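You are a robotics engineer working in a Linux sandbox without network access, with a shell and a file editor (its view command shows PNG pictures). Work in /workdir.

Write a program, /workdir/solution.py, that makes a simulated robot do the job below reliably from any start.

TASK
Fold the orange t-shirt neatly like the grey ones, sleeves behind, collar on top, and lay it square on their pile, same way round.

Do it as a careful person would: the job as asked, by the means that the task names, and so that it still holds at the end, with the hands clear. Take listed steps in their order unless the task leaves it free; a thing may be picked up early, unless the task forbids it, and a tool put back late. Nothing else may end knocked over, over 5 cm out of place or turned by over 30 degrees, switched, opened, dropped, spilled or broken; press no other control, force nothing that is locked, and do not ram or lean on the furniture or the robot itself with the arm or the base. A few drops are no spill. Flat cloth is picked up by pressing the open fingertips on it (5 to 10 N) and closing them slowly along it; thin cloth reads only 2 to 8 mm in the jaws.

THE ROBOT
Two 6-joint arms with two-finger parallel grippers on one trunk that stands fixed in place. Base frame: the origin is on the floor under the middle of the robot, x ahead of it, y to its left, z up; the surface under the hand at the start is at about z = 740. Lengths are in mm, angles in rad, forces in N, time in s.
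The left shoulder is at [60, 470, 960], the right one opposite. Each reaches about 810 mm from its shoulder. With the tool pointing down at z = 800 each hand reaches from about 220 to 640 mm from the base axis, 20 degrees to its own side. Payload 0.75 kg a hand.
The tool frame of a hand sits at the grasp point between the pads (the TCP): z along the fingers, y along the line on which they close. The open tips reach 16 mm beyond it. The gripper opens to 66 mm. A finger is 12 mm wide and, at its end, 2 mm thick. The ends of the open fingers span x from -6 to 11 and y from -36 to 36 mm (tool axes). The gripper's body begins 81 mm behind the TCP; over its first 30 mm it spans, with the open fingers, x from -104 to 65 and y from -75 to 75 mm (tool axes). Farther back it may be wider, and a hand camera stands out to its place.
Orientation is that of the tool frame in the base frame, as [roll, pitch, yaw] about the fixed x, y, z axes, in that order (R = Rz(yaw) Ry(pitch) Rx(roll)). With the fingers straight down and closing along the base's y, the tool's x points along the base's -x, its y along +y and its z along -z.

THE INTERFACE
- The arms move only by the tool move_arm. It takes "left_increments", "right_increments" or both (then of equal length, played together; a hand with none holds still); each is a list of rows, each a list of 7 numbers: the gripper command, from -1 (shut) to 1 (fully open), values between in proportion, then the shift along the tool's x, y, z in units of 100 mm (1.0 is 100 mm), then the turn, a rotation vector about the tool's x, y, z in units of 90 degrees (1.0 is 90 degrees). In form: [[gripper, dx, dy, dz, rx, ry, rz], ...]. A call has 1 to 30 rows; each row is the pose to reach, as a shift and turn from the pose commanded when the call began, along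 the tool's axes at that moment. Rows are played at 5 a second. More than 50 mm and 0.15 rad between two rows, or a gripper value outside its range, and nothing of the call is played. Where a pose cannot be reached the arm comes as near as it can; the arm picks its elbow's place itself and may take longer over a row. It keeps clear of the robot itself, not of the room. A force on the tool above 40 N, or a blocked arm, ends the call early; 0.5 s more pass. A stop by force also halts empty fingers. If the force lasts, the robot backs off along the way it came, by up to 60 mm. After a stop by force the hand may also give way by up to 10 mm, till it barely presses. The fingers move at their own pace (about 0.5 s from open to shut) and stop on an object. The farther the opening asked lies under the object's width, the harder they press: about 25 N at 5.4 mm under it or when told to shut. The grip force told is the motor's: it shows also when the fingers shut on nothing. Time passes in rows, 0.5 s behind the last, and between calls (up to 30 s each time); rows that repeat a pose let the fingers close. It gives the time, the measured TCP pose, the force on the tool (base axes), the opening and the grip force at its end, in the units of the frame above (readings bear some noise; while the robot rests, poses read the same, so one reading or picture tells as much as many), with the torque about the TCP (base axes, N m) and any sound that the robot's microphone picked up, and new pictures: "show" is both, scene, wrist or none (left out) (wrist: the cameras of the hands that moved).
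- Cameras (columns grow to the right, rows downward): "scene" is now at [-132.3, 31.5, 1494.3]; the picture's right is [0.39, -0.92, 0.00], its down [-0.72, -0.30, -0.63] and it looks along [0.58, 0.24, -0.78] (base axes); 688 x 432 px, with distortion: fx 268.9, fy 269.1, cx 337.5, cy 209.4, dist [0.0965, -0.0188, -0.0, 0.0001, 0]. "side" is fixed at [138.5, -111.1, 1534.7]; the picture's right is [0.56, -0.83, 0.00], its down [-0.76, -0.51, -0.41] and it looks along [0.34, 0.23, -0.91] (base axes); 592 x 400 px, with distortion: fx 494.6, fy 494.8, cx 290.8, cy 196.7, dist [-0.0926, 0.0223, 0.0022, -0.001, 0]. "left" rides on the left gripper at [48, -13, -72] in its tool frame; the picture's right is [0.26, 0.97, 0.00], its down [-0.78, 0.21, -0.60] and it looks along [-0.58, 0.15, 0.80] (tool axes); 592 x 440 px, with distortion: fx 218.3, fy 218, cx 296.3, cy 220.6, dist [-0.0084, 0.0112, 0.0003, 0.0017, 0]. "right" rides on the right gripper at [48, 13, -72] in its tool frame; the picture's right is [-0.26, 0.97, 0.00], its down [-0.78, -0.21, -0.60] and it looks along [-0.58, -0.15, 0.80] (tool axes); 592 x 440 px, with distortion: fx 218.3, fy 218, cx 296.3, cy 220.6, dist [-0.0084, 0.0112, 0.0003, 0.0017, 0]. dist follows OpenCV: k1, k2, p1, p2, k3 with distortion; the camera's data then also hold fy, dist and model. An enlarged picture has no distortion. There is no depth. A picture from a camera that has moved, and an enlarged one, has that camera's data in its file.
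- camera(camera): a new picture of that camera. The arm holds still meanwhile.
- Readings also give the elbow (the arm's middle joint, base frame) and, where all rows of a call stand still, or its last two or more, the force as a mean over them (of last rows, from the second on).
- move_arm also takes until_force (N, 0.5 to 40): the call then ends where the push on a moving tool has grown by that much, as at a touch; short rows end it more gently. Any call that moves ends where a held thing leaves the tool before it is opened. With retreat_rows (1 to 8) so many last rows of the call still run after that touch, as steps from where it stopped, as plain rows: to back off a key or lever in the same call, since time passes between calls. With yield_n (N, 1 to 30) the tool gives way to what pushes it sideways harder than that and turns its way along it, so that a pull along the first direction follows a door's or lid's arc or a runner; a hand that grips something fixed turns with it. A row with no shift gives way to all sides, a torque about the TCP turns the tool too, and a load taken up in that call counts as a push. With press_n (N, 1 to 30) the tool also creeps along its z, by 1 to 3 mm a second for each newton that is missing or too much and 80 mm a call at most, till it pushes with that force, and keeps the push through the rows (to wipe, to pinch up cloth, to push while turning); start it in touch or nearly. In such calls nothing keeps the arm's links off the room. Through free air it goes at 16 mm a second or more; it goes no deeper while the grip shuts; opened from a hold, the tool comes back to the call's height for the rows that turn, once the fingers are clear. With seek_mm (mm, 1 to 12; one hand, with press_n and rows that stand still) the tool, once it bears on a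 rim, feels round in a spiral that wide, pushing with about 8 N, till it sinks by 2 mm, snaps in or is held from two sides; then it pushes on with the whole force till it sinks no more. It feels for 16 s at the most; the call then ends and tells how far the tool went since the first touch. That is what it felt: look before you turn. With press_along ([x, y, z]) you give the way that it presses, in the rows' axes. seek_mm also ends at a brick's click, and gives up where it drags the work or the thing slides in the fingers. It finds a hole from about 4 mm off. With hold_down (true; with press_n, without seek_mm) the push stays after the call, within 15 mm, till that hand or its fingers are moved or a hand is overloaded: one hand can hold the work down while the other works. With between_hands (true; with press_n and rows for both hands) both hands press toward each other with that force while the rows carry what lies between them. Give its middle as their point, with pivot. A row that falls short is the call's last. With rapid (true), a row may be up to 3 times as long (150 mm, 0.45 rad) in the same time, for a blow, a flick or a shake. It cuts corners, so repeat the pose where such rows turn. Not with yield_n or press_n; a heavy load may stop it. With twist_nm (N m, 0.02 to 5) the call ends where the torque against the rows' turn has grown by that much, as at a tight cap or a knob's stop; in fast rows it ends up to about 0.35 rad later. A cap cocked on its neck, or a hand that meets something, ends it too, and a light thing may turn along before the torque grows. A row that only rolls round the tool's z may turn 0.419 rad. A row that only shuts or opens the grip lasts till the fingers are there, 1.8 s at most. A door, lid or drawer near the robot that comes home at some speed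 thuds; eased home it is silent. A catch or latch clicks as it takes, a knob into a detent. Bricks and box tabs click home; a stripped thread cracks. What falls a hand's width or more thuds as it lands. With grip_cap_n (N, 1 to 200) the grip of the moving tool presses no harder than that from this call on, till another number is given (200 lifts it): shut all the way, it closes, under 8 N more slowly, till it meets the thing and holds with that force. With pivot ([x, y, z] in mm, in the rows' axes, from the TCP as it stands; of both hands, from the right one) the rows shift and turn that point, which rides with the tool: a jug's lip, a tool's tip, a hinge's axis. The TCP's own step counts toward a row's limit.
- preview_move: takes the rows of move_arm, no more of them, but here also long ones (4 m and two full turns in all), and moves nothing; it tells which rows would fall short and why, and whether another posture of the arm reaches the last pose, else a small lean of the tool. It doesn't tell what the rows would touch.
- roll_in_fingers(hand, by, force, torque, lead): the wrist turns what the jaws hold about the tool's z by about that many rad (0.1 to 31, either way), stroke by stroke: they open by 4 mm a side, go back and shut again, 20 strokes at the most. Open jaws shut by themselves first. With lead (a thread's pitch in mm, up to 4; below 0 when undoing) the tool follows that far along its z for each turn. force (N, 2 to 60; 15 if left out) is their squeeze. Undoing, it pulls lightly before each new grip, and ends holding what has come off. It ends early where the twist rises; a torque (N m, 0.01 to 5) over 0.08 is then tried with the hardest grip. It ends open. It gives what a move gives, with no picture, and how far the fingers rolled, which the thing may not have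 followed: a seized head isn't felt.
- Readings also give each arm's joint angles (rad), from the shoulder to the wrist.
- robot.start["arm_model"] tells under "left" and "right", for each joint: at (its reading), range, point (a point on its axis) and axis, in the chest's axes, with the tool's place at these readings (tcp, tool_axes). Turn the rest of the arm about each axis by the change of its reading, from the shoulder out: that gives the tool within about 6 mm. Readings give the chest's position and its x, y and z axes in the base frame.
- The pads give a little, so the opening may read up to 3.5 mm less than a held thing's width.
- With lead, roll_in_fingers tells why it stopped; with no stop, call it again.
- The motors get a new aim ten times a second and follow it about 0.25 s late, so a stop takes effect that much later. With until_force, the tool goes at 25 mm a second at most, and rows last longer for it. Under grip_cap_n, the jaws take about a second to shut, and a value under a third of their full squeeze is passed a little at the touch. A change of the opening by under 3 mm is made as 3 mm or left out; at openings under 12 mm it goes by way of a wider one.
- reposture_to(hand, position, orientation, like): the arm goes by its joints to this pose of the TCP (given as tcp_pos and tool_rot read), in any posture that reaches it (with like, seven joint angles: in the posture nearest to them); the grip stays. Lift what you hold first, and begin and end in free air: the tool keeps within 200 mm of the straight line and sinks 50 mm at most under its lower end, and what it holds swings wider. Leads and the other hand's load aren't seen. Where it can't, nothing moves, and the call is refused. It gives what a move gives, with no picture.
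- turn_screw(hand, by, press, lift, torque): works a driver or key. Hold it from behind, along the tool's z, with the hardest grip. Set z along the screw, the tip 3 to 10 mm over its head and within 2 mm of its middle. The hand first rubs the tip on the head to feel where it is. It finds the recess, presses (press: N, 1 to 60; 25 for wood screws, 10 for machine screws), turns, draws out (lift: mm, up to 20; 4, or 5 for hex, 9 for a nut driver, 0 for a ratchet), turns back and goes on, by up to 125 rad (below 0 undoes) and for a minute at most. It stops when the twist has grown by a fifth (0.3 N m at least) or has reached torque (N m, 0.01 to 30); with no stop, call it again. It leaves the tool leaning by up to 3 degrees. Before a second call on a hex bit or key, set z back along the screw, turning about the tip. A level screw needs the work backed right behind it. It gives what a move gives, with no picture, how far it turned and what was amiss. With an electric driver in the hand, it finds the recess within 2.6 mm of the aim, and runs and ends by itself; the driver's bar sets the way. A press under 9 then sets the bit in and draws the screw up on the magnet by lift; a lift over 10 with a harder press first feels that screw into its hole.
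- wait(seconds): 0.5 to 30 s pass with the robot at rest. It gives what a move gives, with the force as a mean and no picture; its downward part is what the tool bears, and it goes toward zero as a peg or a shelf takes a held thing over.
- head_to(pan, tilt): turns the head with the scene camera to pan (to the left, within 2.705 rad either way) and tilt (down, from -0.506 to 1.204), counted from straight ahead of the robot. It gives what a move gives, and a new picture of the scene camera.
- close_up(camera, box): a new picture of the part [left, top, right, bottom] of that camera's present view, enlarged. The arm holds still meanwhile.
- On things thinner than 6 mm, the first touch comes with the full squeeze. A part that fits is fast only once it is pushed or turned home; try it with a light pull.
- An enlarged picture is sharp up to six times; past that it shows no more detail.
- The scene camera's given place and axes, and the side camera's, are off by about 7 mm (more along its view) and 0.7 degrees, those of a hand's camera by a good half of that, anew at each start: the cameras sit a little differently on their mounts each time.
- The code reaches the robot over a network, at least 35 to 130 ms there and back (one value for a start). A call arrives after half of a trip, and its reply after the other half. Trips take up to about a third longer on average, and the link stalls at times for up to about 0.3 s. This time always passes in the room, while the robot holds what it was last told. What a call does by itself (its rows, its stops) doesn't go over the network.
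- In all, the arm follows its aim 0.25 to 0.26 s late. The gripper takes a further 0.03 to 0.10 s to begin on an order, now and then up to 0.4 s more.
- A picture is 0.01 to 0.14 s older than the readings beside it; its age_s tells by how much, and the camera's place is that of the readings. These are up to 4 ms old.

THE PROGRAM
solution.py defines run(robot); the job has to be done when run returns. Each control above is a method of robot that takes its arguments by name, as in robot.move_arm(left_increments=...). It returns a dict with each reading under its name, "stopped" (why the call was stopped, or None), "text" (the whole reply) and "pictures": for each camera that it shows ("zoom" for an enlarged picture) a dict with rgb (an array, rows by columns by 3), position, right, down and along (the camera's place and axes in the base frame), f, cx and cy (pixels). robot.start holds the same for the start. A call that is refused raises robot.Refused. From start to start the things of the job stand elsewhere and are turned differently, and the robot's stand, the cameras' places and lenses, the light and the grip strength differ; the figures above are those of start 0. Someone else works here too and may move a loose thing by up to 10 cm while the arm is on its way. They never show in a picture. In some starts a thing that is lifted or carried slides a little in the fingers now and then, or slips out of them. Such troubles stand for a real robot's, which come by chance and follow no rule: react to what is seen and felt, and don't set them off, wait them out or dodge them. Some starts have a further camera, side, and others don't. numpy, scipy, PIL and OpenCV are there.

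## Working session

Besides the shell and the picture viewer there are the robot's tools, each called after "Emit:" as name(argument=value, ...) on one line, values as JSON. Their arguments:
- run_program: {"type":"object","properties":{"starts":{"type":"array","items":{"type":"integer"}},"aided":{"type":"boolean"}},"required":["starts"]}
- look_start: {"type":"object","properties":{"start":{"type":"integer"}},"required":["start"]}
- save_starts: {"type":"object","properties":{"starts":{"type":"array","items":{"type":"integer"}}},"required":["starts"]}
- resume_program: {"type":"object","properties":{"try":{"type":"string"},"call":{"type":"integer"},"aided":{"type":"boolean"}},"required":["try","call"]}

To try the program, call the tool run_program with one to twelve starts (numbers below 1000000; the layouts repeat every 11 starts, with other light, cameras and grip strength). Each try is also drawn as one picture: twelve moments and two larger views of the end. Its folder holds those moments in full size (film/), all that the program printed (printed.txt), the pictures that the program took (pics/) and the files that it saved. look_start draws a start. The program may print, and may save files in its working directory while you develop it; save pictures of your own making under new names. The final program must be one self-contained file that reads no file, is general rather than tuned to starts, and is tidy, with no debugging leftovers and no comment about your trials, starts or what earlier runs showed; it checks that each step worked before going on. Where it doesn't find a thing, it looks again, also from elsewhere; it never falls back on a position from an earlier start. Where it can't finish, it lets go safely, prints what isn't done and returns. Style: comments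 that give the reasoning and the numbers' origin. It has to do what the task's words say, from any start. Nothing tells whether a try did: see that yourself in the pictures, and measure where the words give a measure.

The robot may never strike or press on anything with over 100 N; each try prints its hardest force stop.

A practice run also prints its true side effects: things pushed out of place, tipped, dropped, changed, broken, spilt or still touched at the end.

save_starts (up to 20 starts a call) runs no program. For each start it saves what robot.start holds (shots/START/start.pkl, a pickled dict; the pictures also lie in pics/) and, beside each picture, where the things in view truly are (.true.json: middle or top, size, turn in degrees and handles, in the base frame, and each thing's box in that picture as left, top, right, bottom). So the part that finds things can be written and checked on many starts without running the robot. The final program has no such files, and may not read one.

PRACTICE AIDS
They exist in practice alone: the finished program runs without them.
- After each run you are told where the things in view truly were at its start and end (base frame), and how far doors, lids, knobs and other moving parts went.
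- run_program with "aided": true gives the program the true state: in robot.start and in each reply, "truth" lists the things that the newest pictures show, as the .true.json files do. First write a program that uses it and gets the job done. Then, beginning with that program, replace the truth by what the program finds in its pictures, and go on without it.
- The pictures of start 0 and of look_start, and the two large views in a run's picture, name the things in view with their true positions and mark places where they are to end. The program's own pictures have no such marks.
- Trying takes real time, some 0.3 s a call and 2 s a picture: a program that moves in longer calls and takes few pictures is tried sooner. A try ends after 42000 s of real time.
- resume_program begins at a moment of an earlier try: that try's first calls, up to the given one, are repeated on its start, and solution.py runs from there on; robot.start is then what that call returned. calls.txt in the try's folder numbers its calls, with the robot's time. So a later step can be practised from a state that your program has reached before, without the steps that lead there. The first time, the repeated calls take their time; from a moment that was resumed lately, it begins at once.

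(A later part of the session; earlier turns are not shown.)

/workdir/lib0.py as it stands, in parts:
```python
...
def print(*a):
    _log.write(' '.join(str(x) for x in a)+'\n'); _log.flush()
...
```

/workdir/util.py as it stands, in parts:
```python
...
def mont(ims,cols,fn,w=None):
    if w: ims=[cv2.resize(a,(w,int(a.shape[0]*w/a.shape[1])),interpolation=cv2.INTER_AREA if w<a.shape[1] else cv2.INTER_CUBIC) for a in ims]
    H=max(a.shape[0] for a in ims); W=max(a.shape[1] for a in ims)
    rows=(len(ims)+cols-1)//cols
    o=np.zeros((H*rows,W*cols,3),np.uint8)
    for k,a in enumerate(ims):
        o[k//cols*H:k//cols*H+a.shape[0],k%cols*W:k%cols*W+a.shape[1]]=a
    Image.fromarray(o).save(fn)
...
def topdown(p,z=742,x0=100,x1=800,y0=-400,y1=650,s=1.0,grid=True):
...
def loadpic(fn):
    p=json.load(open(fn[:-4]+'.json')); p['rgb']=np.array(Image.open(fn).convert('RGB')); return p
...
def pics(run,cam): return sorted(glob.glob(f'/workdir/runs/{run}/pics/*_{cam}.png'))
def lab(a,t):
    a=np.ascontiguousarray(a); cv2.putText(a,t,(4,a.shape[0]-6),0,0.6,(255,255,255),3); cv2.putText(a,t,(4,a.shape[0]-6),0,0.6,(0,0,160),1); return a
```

View /workdir/tmp/b.png

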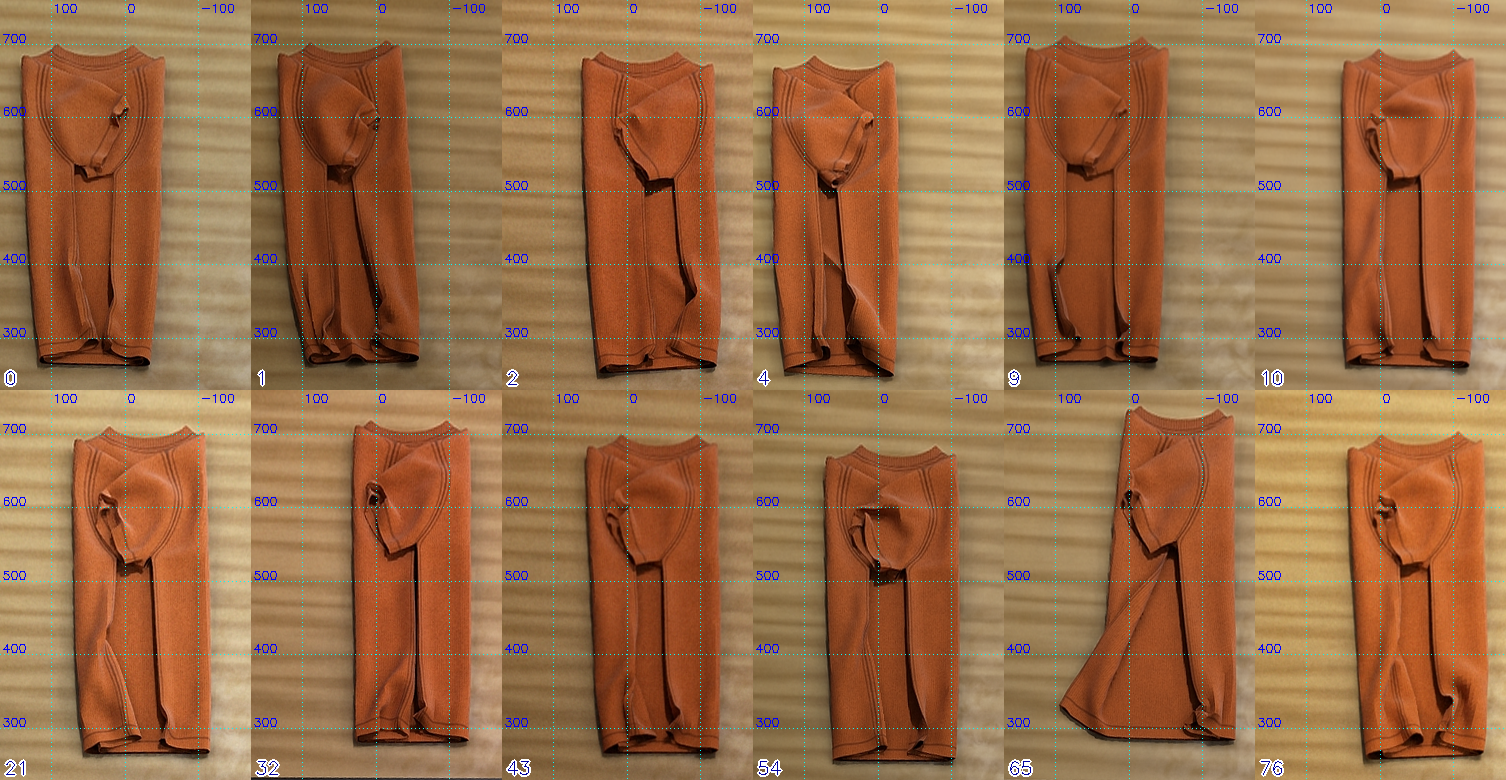

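View /workdir/tmp/a.png

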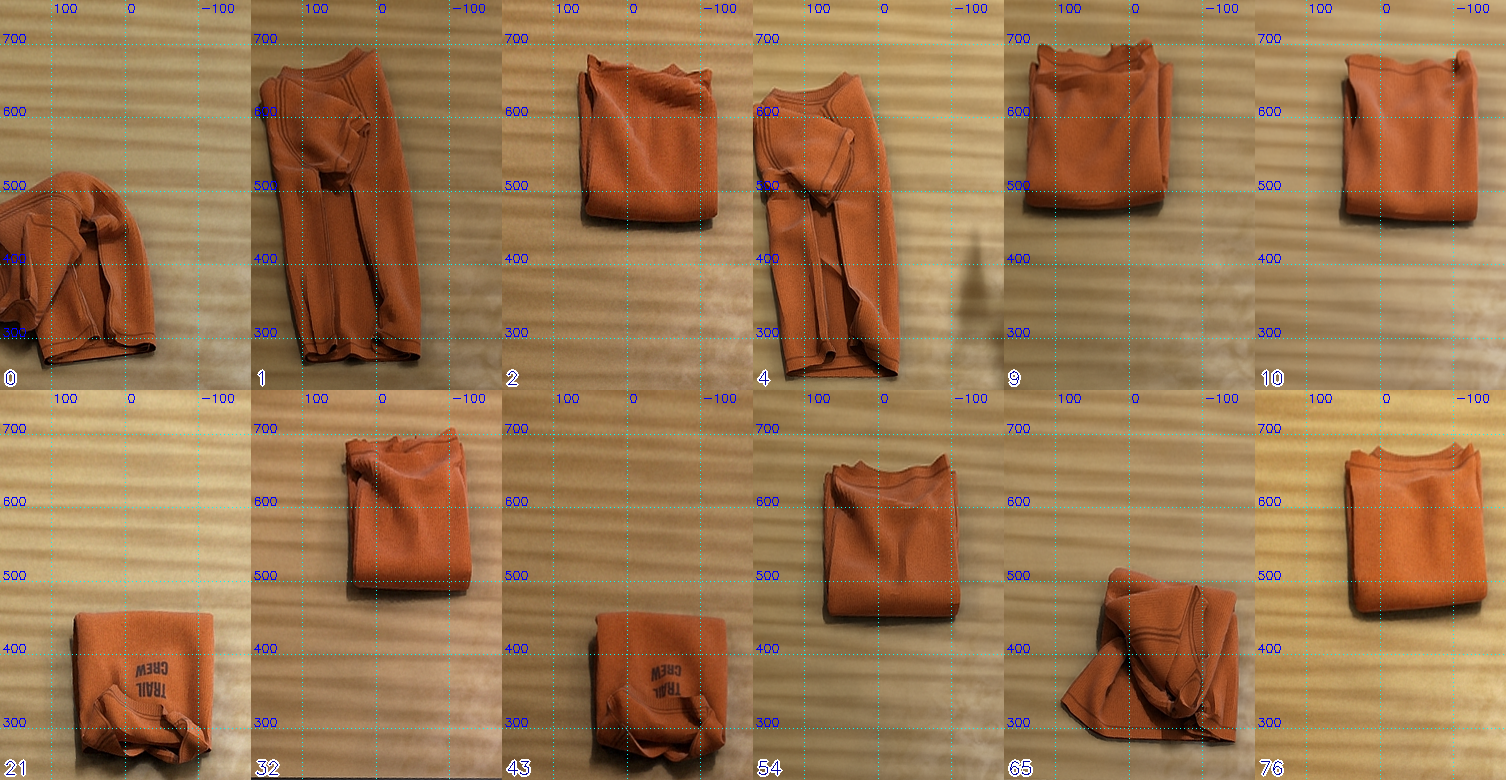

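```bash
cd /workdir; python3 - <<'E'
from util import *
ims=[]
for r in (21,43):
    L=pics(f'007_start{r}','zoom')
    for f in L[4:]:
        ims.append(lab(loadpic(f)['rgb'].copy(),f'{r} {f[-12:-9]}'))
print(len(ims))
mont([ims[i] for i in (0,1,2,3,4,5,6,9)],4,'tmp/a.png',w=400)
E
for r in 10 76 54 2 32 9; do echo == $r; awk '/^packet/{f=1} f' runs/007_start$r/log.txt | head -9 | cut -c1-170; done
```

```text
10
== 10
packet [ 474. -124.  483.   54.  681.   60.  691. -113.] 207.67402341169202 2.345744532465485
side tilt 17
above    t=104.9 rt=2006 l p=[482.3 -33.  768.7] e=[2.8 2.  3.2] er=[ 0.2 -0.3  0.4] F=[2.3, -3.0, 2.0] w=60.1 ff=0.0
press    t=106.5 rt=2039 l p=[482.  -33.5 749.6] e=[2.5 1.4 6.2] er=[ 0.1 -0.5 -0. ] F=[-3.98, 5.85, 7.34] w=60.1 ff=0.0
STRETCH close left 606.7341346022168
close    t=107.7 rt=2085 l p=[489.  -36.6 747.5] e=[-18.5  -2.8   1.1] er=[-0.2 -0.3 -0.5] F=[-9.5, 10.1, 4.4] w=24.4 ff=0.2
STRETCH raise left 709.7853214191472
raise    t=109.2 rt=2137 l p=[503.4 -34.5 836.6] e=[-117.8   -5.3  -99.4] er=[-1.1 -1.1 -0.1] F=[-3.4, 4.4, 4.2] w=3.8 ff=27.7
STRETCH turn left 676.5290435414782
== 76
packet [ 472. -119.  468.   55.  666.   71.  681. -109.] 203.91481064405303 3.6552058479098823
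side tilt 14
above    t=93.2 rt=1624 l p=[472.8 -31.  771.3] e=[1.9 1.  6.2] er=[ 0.3 -0.1  0.6] F=[2.7, -1.6, 1.3] w=60.1 ff=0.0
press    t=94.8 rt=1664 l p=[473.1 -32.3 749.1] e=[ 2.1 -0.3  6. ] er=[-0.1 -0.3 -0. ] F=[-6.39, 7.86, 7.47] w=60.1 ff=0.4
STRETCH close left 606.2314443372992
close    t=96.0 rt=1700 l p=[477.6 -35.  746.4] e=[-21.3  -4.9   0.3] er=[-0.2 -0.1 -0.6] F=[-9.3, 10.3, 6.3] w=24.8 ff=1.1
STRETCH raise left 704.2233775947412
raise    t=97.6 rt=1743 l p=[494.5 -31.5 832.8] e=[-115.6   -8.5  -99.5] er=[-1.2 -1.  -0.1] F=[-5.5, 5.9, 4.9] w=3.2 ff=32.7
STRETCH turn left 672.9614244641709
== 54
packet [ 476. -119.  471.   60.  668.   66.  676. -117.] 198.54029817646594 1.154418661381448
side tilt 19
above    t=86.0 rt=1548 l p=[470.4 -27.2 764.4] e=[2.9 2.5 2.7] er=[ 0.3 -0.1  0.4] F=[1.6, -2.7, 1.5] w=59.9 ff=0.1
press    t=87.6 rt=1604 l p=[472.4 -29.7 748.8] e=[ 4.9 -0.1  9. ] er=[-0.3 -0.6 -0. ] F=[-7.02, 8.09, 9.85] w=59.9 ff=0.1
STRETCH close left 610.3322806976511
close    t=88.6 rt=1639 l p=[476.6 -31.5 748.6] e=[-18.9  -2.4   5.8] er=[-0.8 -1.  -0.2] F=[-9.5, 8.9, 9.2] w=36.7 ff=0.1
STRETCH raise left 710.5620343738085
raise    t=90.2 rt=1688 l p=[487.  -29.6 834.3] e=[-116.3   -2.7  -92.7] er=[-1.3 -1.2 -0.2] F=[-8.8, 8.1, 4.3] w=3.1 ff=32.8
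STRETCH turn left 675.1493708602694
== 2
packet [ 476. -133.  481.   44.  675.   55.  672. -124.] 195.25624189766637 2.935673446421173
side tilt 19
above    t=87.2 rt=1614 l p=[481.3 -44.1 771.5] e=[1.8 0.4 5.8] er=[-0.1 -0.5  0.3] F=[2.3, -2.6, 2.8] w=59.6 ff=0.1
press    t=88.8 rt=1651 l p=[478.  -42.7 743.9] e=[-1.5  1.8  0.2] er=[ 0.4  0.2 -0.2] F=[-4.91, 5.94, 3.01] w=59.6 ff=0.0
trim     t=90.0 rt=1686 l p=[479.  -43.7 743.6] e=[-0.5  0.8  2.7] er=[ 0.1  0.  -0.1] F=[-3.45, 3.93, 3.41] w=59.6 ff=0.0
trim     t=91.1 rt=1723 l p=[479.  -43.7 743.5] e=[-0.5  0.8  5.1] er=[-0.   0.1 -0.2] F=[-5.56, 6.5, 6.2] w=59.9 ff=0.6
STRETCH close left 608.0277717311333
close    t=92.3 rt=1764 l p=[487.2 -44.3 742.6] e=[-20.3  -1.3   1.2] er=[-0.6 -0.2 -0.2] F=[-9.8, 9.9, 5.0] w=24.9 ff=0.0
STRETCH raise left 700.3895915071064
== 32
packet [ 482. -123.  478.   31.  676.   41.  681. -112.] 198.7775138188422 3.0279371017977885
side tilt 13
above    t=93.9 rt=1761 l p=[499.4 -40.9 762.3] e=[13.4  4.7 -9.6] er=[0.2 0.6 2.8] F=[-7.8, 10.7, 2.3] w=66.0 ff=0.1
press    t=95.5 rt=1802 l p=[498.3 -42.2 755.3] e=[12.3  3.5  5.4] er=[ 0.  -0.3  0.7] F=[1.7, -1.1, 12.41] w=66.0 ff=0.2
trim     t=96.7 rt=1832 l p=[498.2 -42.2 755.3] e=[12.2  3.5  3. ] er=[ 0.  -0.3  0.6] F=[3.58, -3.66, 10.62] w=65.8 ff=0.0
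trim     t=97.8 rt=1861 l p=[498.1 -42.2 755.3] e=[12.1  3.5  1.5] er=[ 0.  -0.3  0.6] F=[4.34, -5.05, 9.66] w=65.7 ff=0.1
STRETCH close left 606.7688055699147
close    t=98.8 rt=1893 l p=[496.9 -43.6 751. ] e=[-20.1   0.5  -5.8] er=[-0.   0.2  1.1] F=[-8.3, 8.8, 2.4] w=39.8 ff=0.2
STRETCH raise left 695.4780093489757
== 9
packet [478. -53. 482. 135. 670. 124. 665. -67.] 187.91620472966136 -3.8140748342903543
side tilt 0
above    t=78.8 rt=1324 l p=[482.5  41.5 768. ] e=[1.5 0.5 4.8] er=[0.  0.  0.1] F=[-1.2, 1.7, 2.1] w=59.5 ff=0.0
press    t=80.4 rt=1359 l p=[482.8  41.8 745.6] e=[1.8 0.9 4.4] er=[ 0.  0. -0.] F=[-6.32, 7.18, 7.74] w=59.8 ff=0.6
close    t=82.4 rt=1436 l p=[504.5  37.7 744.7] e=[-4.4 -1.4  0.5] er=[ 0.2 -0.1 -0.1] F=[-8.1, 8.0, 2.6] w=5.8 ff=2.8
STRETCH raise left 699.0712104813382
raise    t=83.8 rt=1485 l p=[507.5  42.8 768.6] e=[-102.    10.4 -147.9] er=[ 1.1  0.8 -0.1] F=[9.6, -9.5, -2.9] w=5.6 ff=2.2
STRETCH turn left 663.6872906120615
turn     t=84.9 rt=1520 l p=[509.4  42.  806. ] e=[ -16.2 -429.5 -235. ] er=[-11.6  -0.  177.8] F=[-2.8, 2.8, 0.1] w=3.6 ff=21.1
```

View /workdir/tmp/a.png

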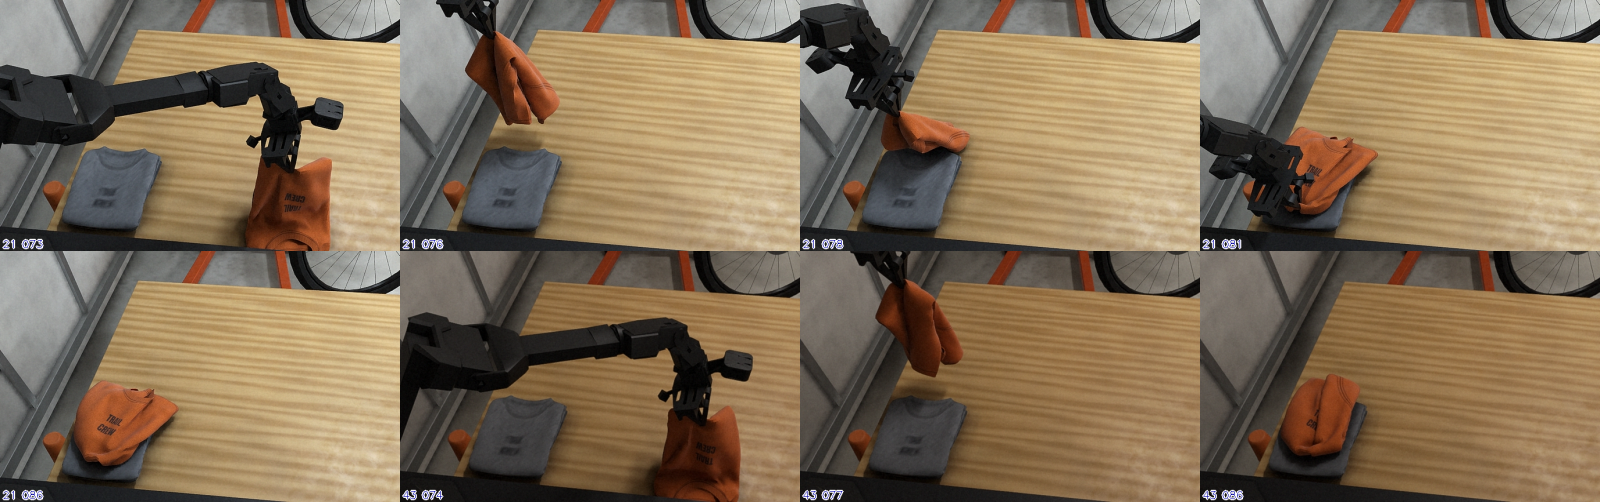

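```bash
cd /workdir; for r in 10 32 65; do echo == $r; awk '/^TRUTH/{n++} n==2' runs/007_start$r/log.txt | grep -v -E "TRUTH|arc|rel|park|drag|lift" | grep -E " r p|right" | cut -c1-150; done; python3 - <<'E'
from util import *
ims=[]
for r in (10,32,65,54,9,2):
    for c in ('right','left'):
        L=pics(f'007_start{r}',c)
        a=loadpic(L[1])['rgb'][120:400,120:480].copy()
        ims.append(lab(a,f'{r} {c} {L[1][-14:-4]}'))
mont(ims,4,'tmp/a.png',w=380)
E
```

```text
== 10
right tilt 18.0
above    t=15.7 rt=132 r p=[278.2 143.  761.3] e=[ 0.4 -2.3 -0.3] er=[-0.5 -0.4  0.1] F=[1.0, 2.9, 1.7] w=44.0 ff=0.0
press    t=17.3 rt=156 r p=[278.6 144.3 740.2] e=[ 0.8 -1.   0.6] er=[-0.  -0.6  0.2] F=[-0.6, -1.58, 2.13] w=44.0 ff=0.1
trim     t=18.4 rt=181 r p=[278.4 144.7 737.8] e=[ 0.7 -0.5  1.5] er=[ 0.1 -0.5  0.3] F=[-0.13, 0.23, 2.63] w=44.0 ff=0.0
trim     t=19.6 rt=212 r p=[278.7 145.4 736.4] e=[0.9 0.1 3.1] er=[ 0.2 -0.6  0.3] F=[-1.25, -2.73, 4.24] w=44.0 ff=0.3
trim     t=20.8 rt=244 r p=[279.1 145.9 736.3] e=[1.3 0.6 5. ] er=[ 0.4 -0.6  0.3] F=[0.06, 0.7, 4.34] w=44.0 ff=0.4
close    t=22.9 rt=300 r p=[288.5 138.5 736.7] e=[-4.9  5.8  2.5] er=[ 0.7 -0.3  0.4] F=[3.3, 14.1, 5.4] w=0.0 ff=21.6
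MISSED ['right']
reopen   t=24.5 rt=347 r p=[290.  125.6 742.5] e=[ -3.4  -7.2 -21.8] er=[-1.9  0.5 -0.2] F=[3.09, 9.99, -4.0] w=40.0 ff=0.0
above    t=26.0 rt=391 r p=[279.8 142.9 764.4] e=[-0.3 -0.5  2.8] er=[ 0.  -0.3  0.2] F=[0.1, 1.5, 1.9] w=49.7 ff=0.1
press    t=27.6 rt=432 r p=[279.6 141.3 736.7] e=[-0.5 -2.1 -2.9] er=[-0.5 -0.1  0. ] F=[-3.45, -10.72, 2.93] w=49.7 ff=0.0
trim     t=28.8 rt=464 r p=[280.4 142.3 736.3] e=[ 0.2 -1.1  0.7] er=[-0.2 -0.3  0.2] F=[-3.74, -11.52, 6.22] w=49.7 ff=0.2
trim     t=29.9 rt=496 r p=[280.8 143.3 736.2] e=[ 0.7 -0.1  3.3] er=[ 0.  -0.4  0.2] F=[-3.77, -11.56, 7.27] w=49.7 ff=0.1
trim     t=31.1 rt=527 r p=[281.5 144.2 736.2] e=[1.4 0.8 5.3] er=[ 0.2 -0.5  0.2] F=[-4.03, -11.36, 8.9] w=49.8 ff=0.3
close    t=33.1 rt=584 r p=[292.9 136.8 736.5] e=[-5.2  7.8  2.6] er=[ 1.1 -0.3  0.4] F=[4.4, 13.4, 6.4] w=2.2 ff=27.5
== 32
right tilt 21.0
above    t=16.9 rt=160 r p=[279.  151.8 761.3] e=[ 0.1 -1.6 -0.7] er=[-0.7 -0.3 -0.1] F=[-0.8, -4.4, 2.4] w=45.4 ff=0.1
press    t=18.5 rt=188 r p=[279.3 153.1 740.4] e=[ 0.3 -0.3  0.3] er=[-0.1 -0.3  0.1] F=[-0.77, -2.09, 2.16] w=45.4 ff=0.2
trim     t=19.6 rt=218 r p=[279.4 153.3 738. ] e=[ 0.4 -0.1  1.2] er=[-0.1 -0.3  0.1] F=[-0.59, -1.41, 2.58] w=45.4 ff=0.0
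trim     t=20.8 rt=248 r p=[279.6 153.6 736.4] e=[0.6 0.2 2.6] er=[ 0.  -0.3  0.2] F=[-1.7, -4.18, 4.21] w=45.4 ff=0.2
trim     t=22.0 rt=279 r p=[279.8 153.9 736.1] e=[0.9 0.5 4.4] er=[ 0.  -0.4  0.1] F=[-3.93, -11.25, 7.07] w=45.4 ff=0.2
close    t=24.1 rt=337 r p=[290.6 146.9 736.2] e=[-3.6  6.5  1.6] er=[ 1.  -0.8  0.6] F=[1.7, 6.2, 4.9] w=0.0 ff=15.9
MISSED ['right', 'left']
reopen   t=25.7 rt=375 r p=[294.6 133.4 743.3] e=[  0.4  -7.  -21.4] er=[-1.8  0.  -0.1] F=[4.12, 12.27, -4.36] w=40.0 ff=0.1
above    t=27.3 rt=397 r p=[283.2 150.3 763.9] e=[ 2.  -1.1  1.8] er=[-0.  -0.3 -0. ] F=[-0.9, -0.8, 2.4] w=49.9 ff=0.1
press    t=28.9 rt=417 r p=[281.7 148.7 736.6] e=[ 0.5 -2.7 -3.4] er=[-0.5 -0.1 -0.1] F=[-3.7, -11.89, 3.48] w=49.9 ff=0.2
trim     t=30.1 rt=437 r p=[282.4 149.8 736.3] e=[ 1.2 -1.6  0.2] er=[-0.4 -0.3 -0.1] F=[-3.65, -11.66, 5.09] w=49.9 ff=0.8
trim     t=31.2 rt=458 r p=[283.2 151.1 736.1] e=[ 2.  -0.4  3.3] er=[-0.  -0.5 -0. ] F=[-2.29, -9.15, 6.32] w=50.1 ff=0.4
trim     t=32.4 rt=478 r p=[283.9 152.4 736.2] e=[2.7 0.9 6. ] er=[ 0.2 -0.7  0. ] F=[-3.17, -10.25, 8.71] w=50.1 ff=0.3
close    t=34.4 rt=517 r p=[294.4 144.7 736.4] e=[-4.4  8.1  3.2] er=[ 1.4 -0.8  0.5] F=[2.2, 8.4, 5.1] w=1.8 ff=22.8
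== 65
right tilt 19.0
above    t=17.4 rt=157 r p=[273.6 146.2 755.6] e=[ 0.4 -4.1 -6.1] er=[-1.1 -0.2  0.2] F=[-3.3, -12.5, 2.6] w=43.7 ff=0.1
press    t=19.0 rt=177 r p=[273.7 148.9 740.4] e=[ 0.5 -1.4  0.6] er=[-0.3 -0.2  0.4] F=[-2.18, -7.24, 2.1] w=43.7 ff=0.1
trim     t=20.1 rt=205 r p=[274.  148.9 736.6] e=[ 0.8 -1.4  0.2] er=[-0.4 -0.1  0.4] F=[-3.12, -11.68, 3.32] w=43.7 ff=0.0
trim     t=21.3 rt=234 r p=[274.1 149.5 736.3] e=[ 0.9 -0.8  2.4] er=[-0.2 -0.3  0.4] F=[-3.64, -12.33, 5.14] w=43.7 ff=0.4
trim     t=22.5 rt=263 r p=[274.2 150.4 735.8] e=[1.  0.1 3.5] er=[-0.  -0.3  0.4] F=[-3.36, -10.11, 5.25] w=43.7 ff=0.0
close    t=24.7 rt=310 r p=[284.6 142.6 734.4] e=[-3.8  5.3 -0.9] er=[ 0.4 -0.2  0.4] F=[2.5, 9.5, 3.6] w=0.0 ff=21.5
MISSED ['right', 'left']
reopen   t=26.3 rt=345 r p=[288.4 131.4 745.9] e=[  0.1  -5.9 -19.4] er=[-1.6  0.4 -0.3] F=[1.42, 3.73, -2.79] w=40.0 ff=0.0
above    t=27.9 rt=372 r p=[276.2 151.  765.5] e=[0.7 2.6 3.7] er=[ 0.4 -0.5  0.1] F=[0.6, 2.2, 2.4] w=49.7 ff=0.1
press    t=29.4 rt=393 r p=[274.8 147.  738.7] e=[-0.7 -1.3 -1. ] er=[-0.3 -0.   0.2] F=[-1.78, -5.42, 2.36] w=49.7 ff=0.0
trim     t=30.6 rt=413 r p=[275.  147.4 736.8] e=[-0.5 -0.9  1. ] er=[-0.2 -0.1  0.2] F=[-3.41, -10.56, 5.04] w=49.7 ff=0.0
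trim     t=31.8 rt=433 r p=[275.5 148.4 736.7] e=[0.  0.1 4.2] er=[ 0.1 -0.2  0.2] F=[-3.85, -11.43, 7.26] w=49.7 ff=0.5
trim     t=33.0 rt=453 r p=[275.8 149.2 736.6] e=[0.4 0.9 6.2] er=[ 0.2 -0.3  0.2] F=[-3.62, -10.33, 8.18] w=49.7 ff=0.0
close    t=35.0 rt=506 r p=[286.9 140.5 736.5] e=[-6.   7.1  3.1] er=[ 1.1 -0.6  0.4] F=[3.6, 13.3, 4.8] w=0.0 ff=21.3
MISSED ['right']
```

View /workdir/tmp/a.png

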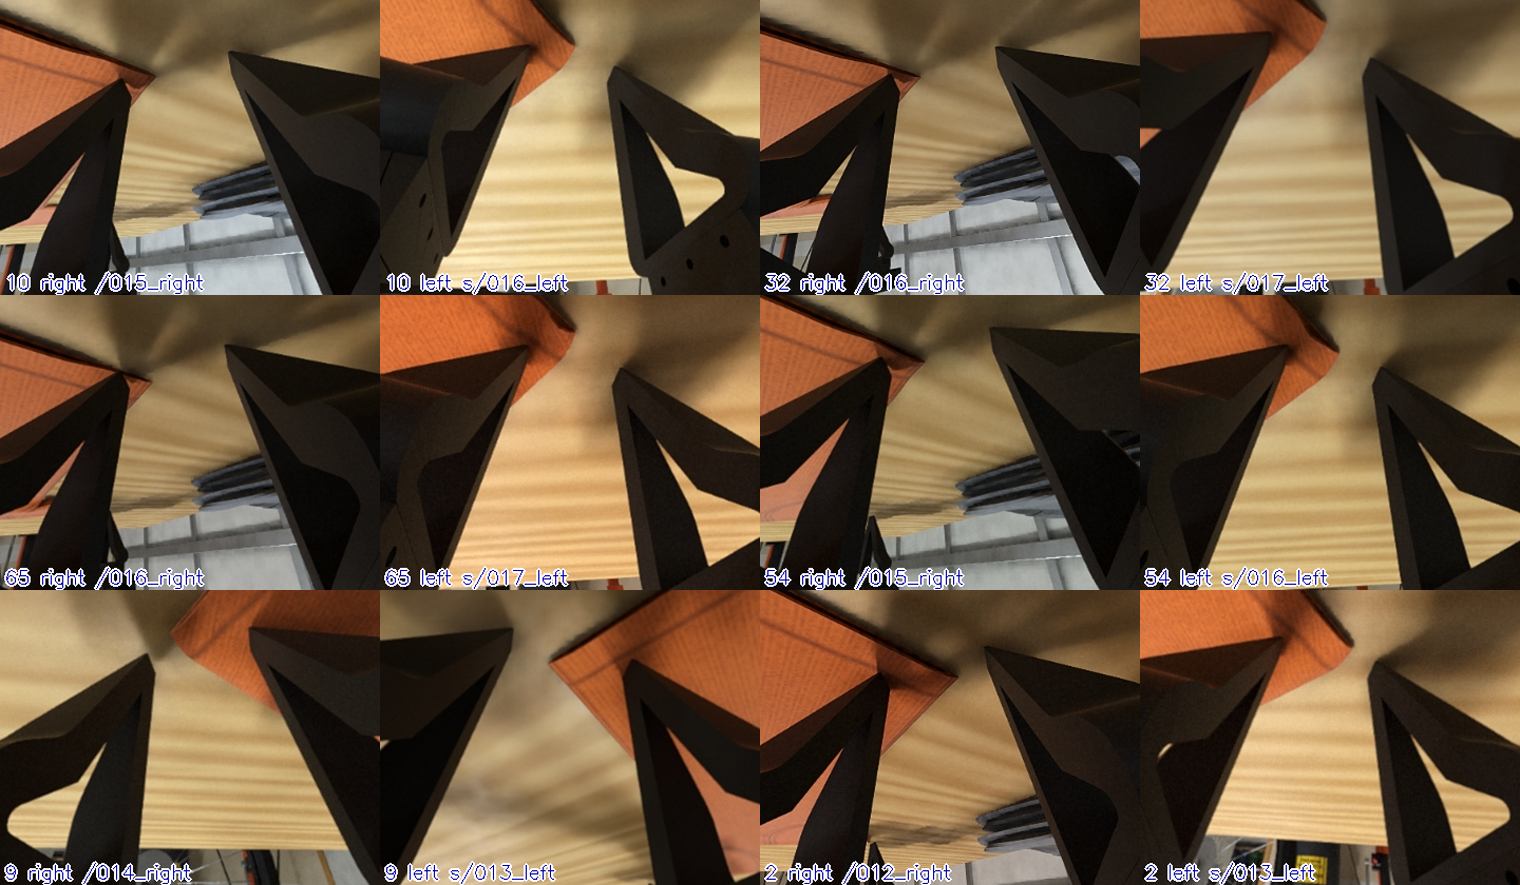

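```bash
cd /workdir; cat runs/007_start76/calls.txt | sed -n '1,16p;44,56p' | cut -c1-110; cat > t3.py <<'E'
from util import *
import re,ast
np.set_printoptions(precision=1,suppress=True,linewidth=200)
def feat(a):
    a=cv2.GaussianBlur(a.astype(np.float32),(0,0),1.0)
    return (a[...,1]-a[...,2])/np.maximum(a[...,0]-a[...,2],8),a
ims=[]
for r in (10,9,2,4,76,0):
    for c in ('right','left'):
        L=pics(f'007_start{r}',c)
        for f in (L[1],L[5] if len(L)>5 else L[1]):
            p=loadpic(f)
            Rc=np.array([p['right'],p['down'],p['along']]).T
            sg=1 if c=='left' else -1
            Rt=np.array([[0.26*sg,0.97,0],[-.78,.21*sg,-.6],[-.58,.15*sg,.8]]).T
            R=Rc@np.linalg.inv(Rt); tip=np.array(p['position'])+R@(np.array([2.5,0,16])-np.array([48,-13*sg,-72]))
            x,y=np.round(tip[:2])
            a=topdown(p,z=tip[2]+1,x0=x-60,x1=x+60,y0=y-60,y1=y+60,s=1.5,grid=False)
            h,s=feat(a)
            hv=cv2.applyColorMap(np.clip(h*255,0,255).astype(np.uint8),cv2.COLORMAP_JET)[...,::-1].copy()
            hv[s[...,0]<70]=0
            ims+=[lab(a,f'{r}{c[0]} {tip[2]:.0f}'),hv]
mont(ims,8,'tmp/a.png')
E
python3 t3.py
```

```text
1 1.2 s head_to
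2 4.0 s move_arm
3 5.5 s move_arm
4 7.5 s move_arm
5 9.0 s move_arm
6 11.4 s move_arm
7 11.5 s close_up
8 15.7 s move_arm
9 17.2 s move_arm
10 18.4 s move_arm
11 19.6 s move_arm
12 19.6 s camera
13 19.7 s camera
14 21.7 s move_arm
15 23.5 s move_arm
16 25.1 s move_arm
44 77.4 s move_arm
45 78.3 s move_arm
46 79.3 s move_arm
47 81.7 s move_arm
48 81.8 s camera
49 83.8 s move_arm
50 86.4 s move_arm
51 89.4 s move_arm
52 89.4 s close_up
53 93.2 s move_arm
54 94.8 s move_arm
55 94.9 s camera
56 96.0 s move_arm
```

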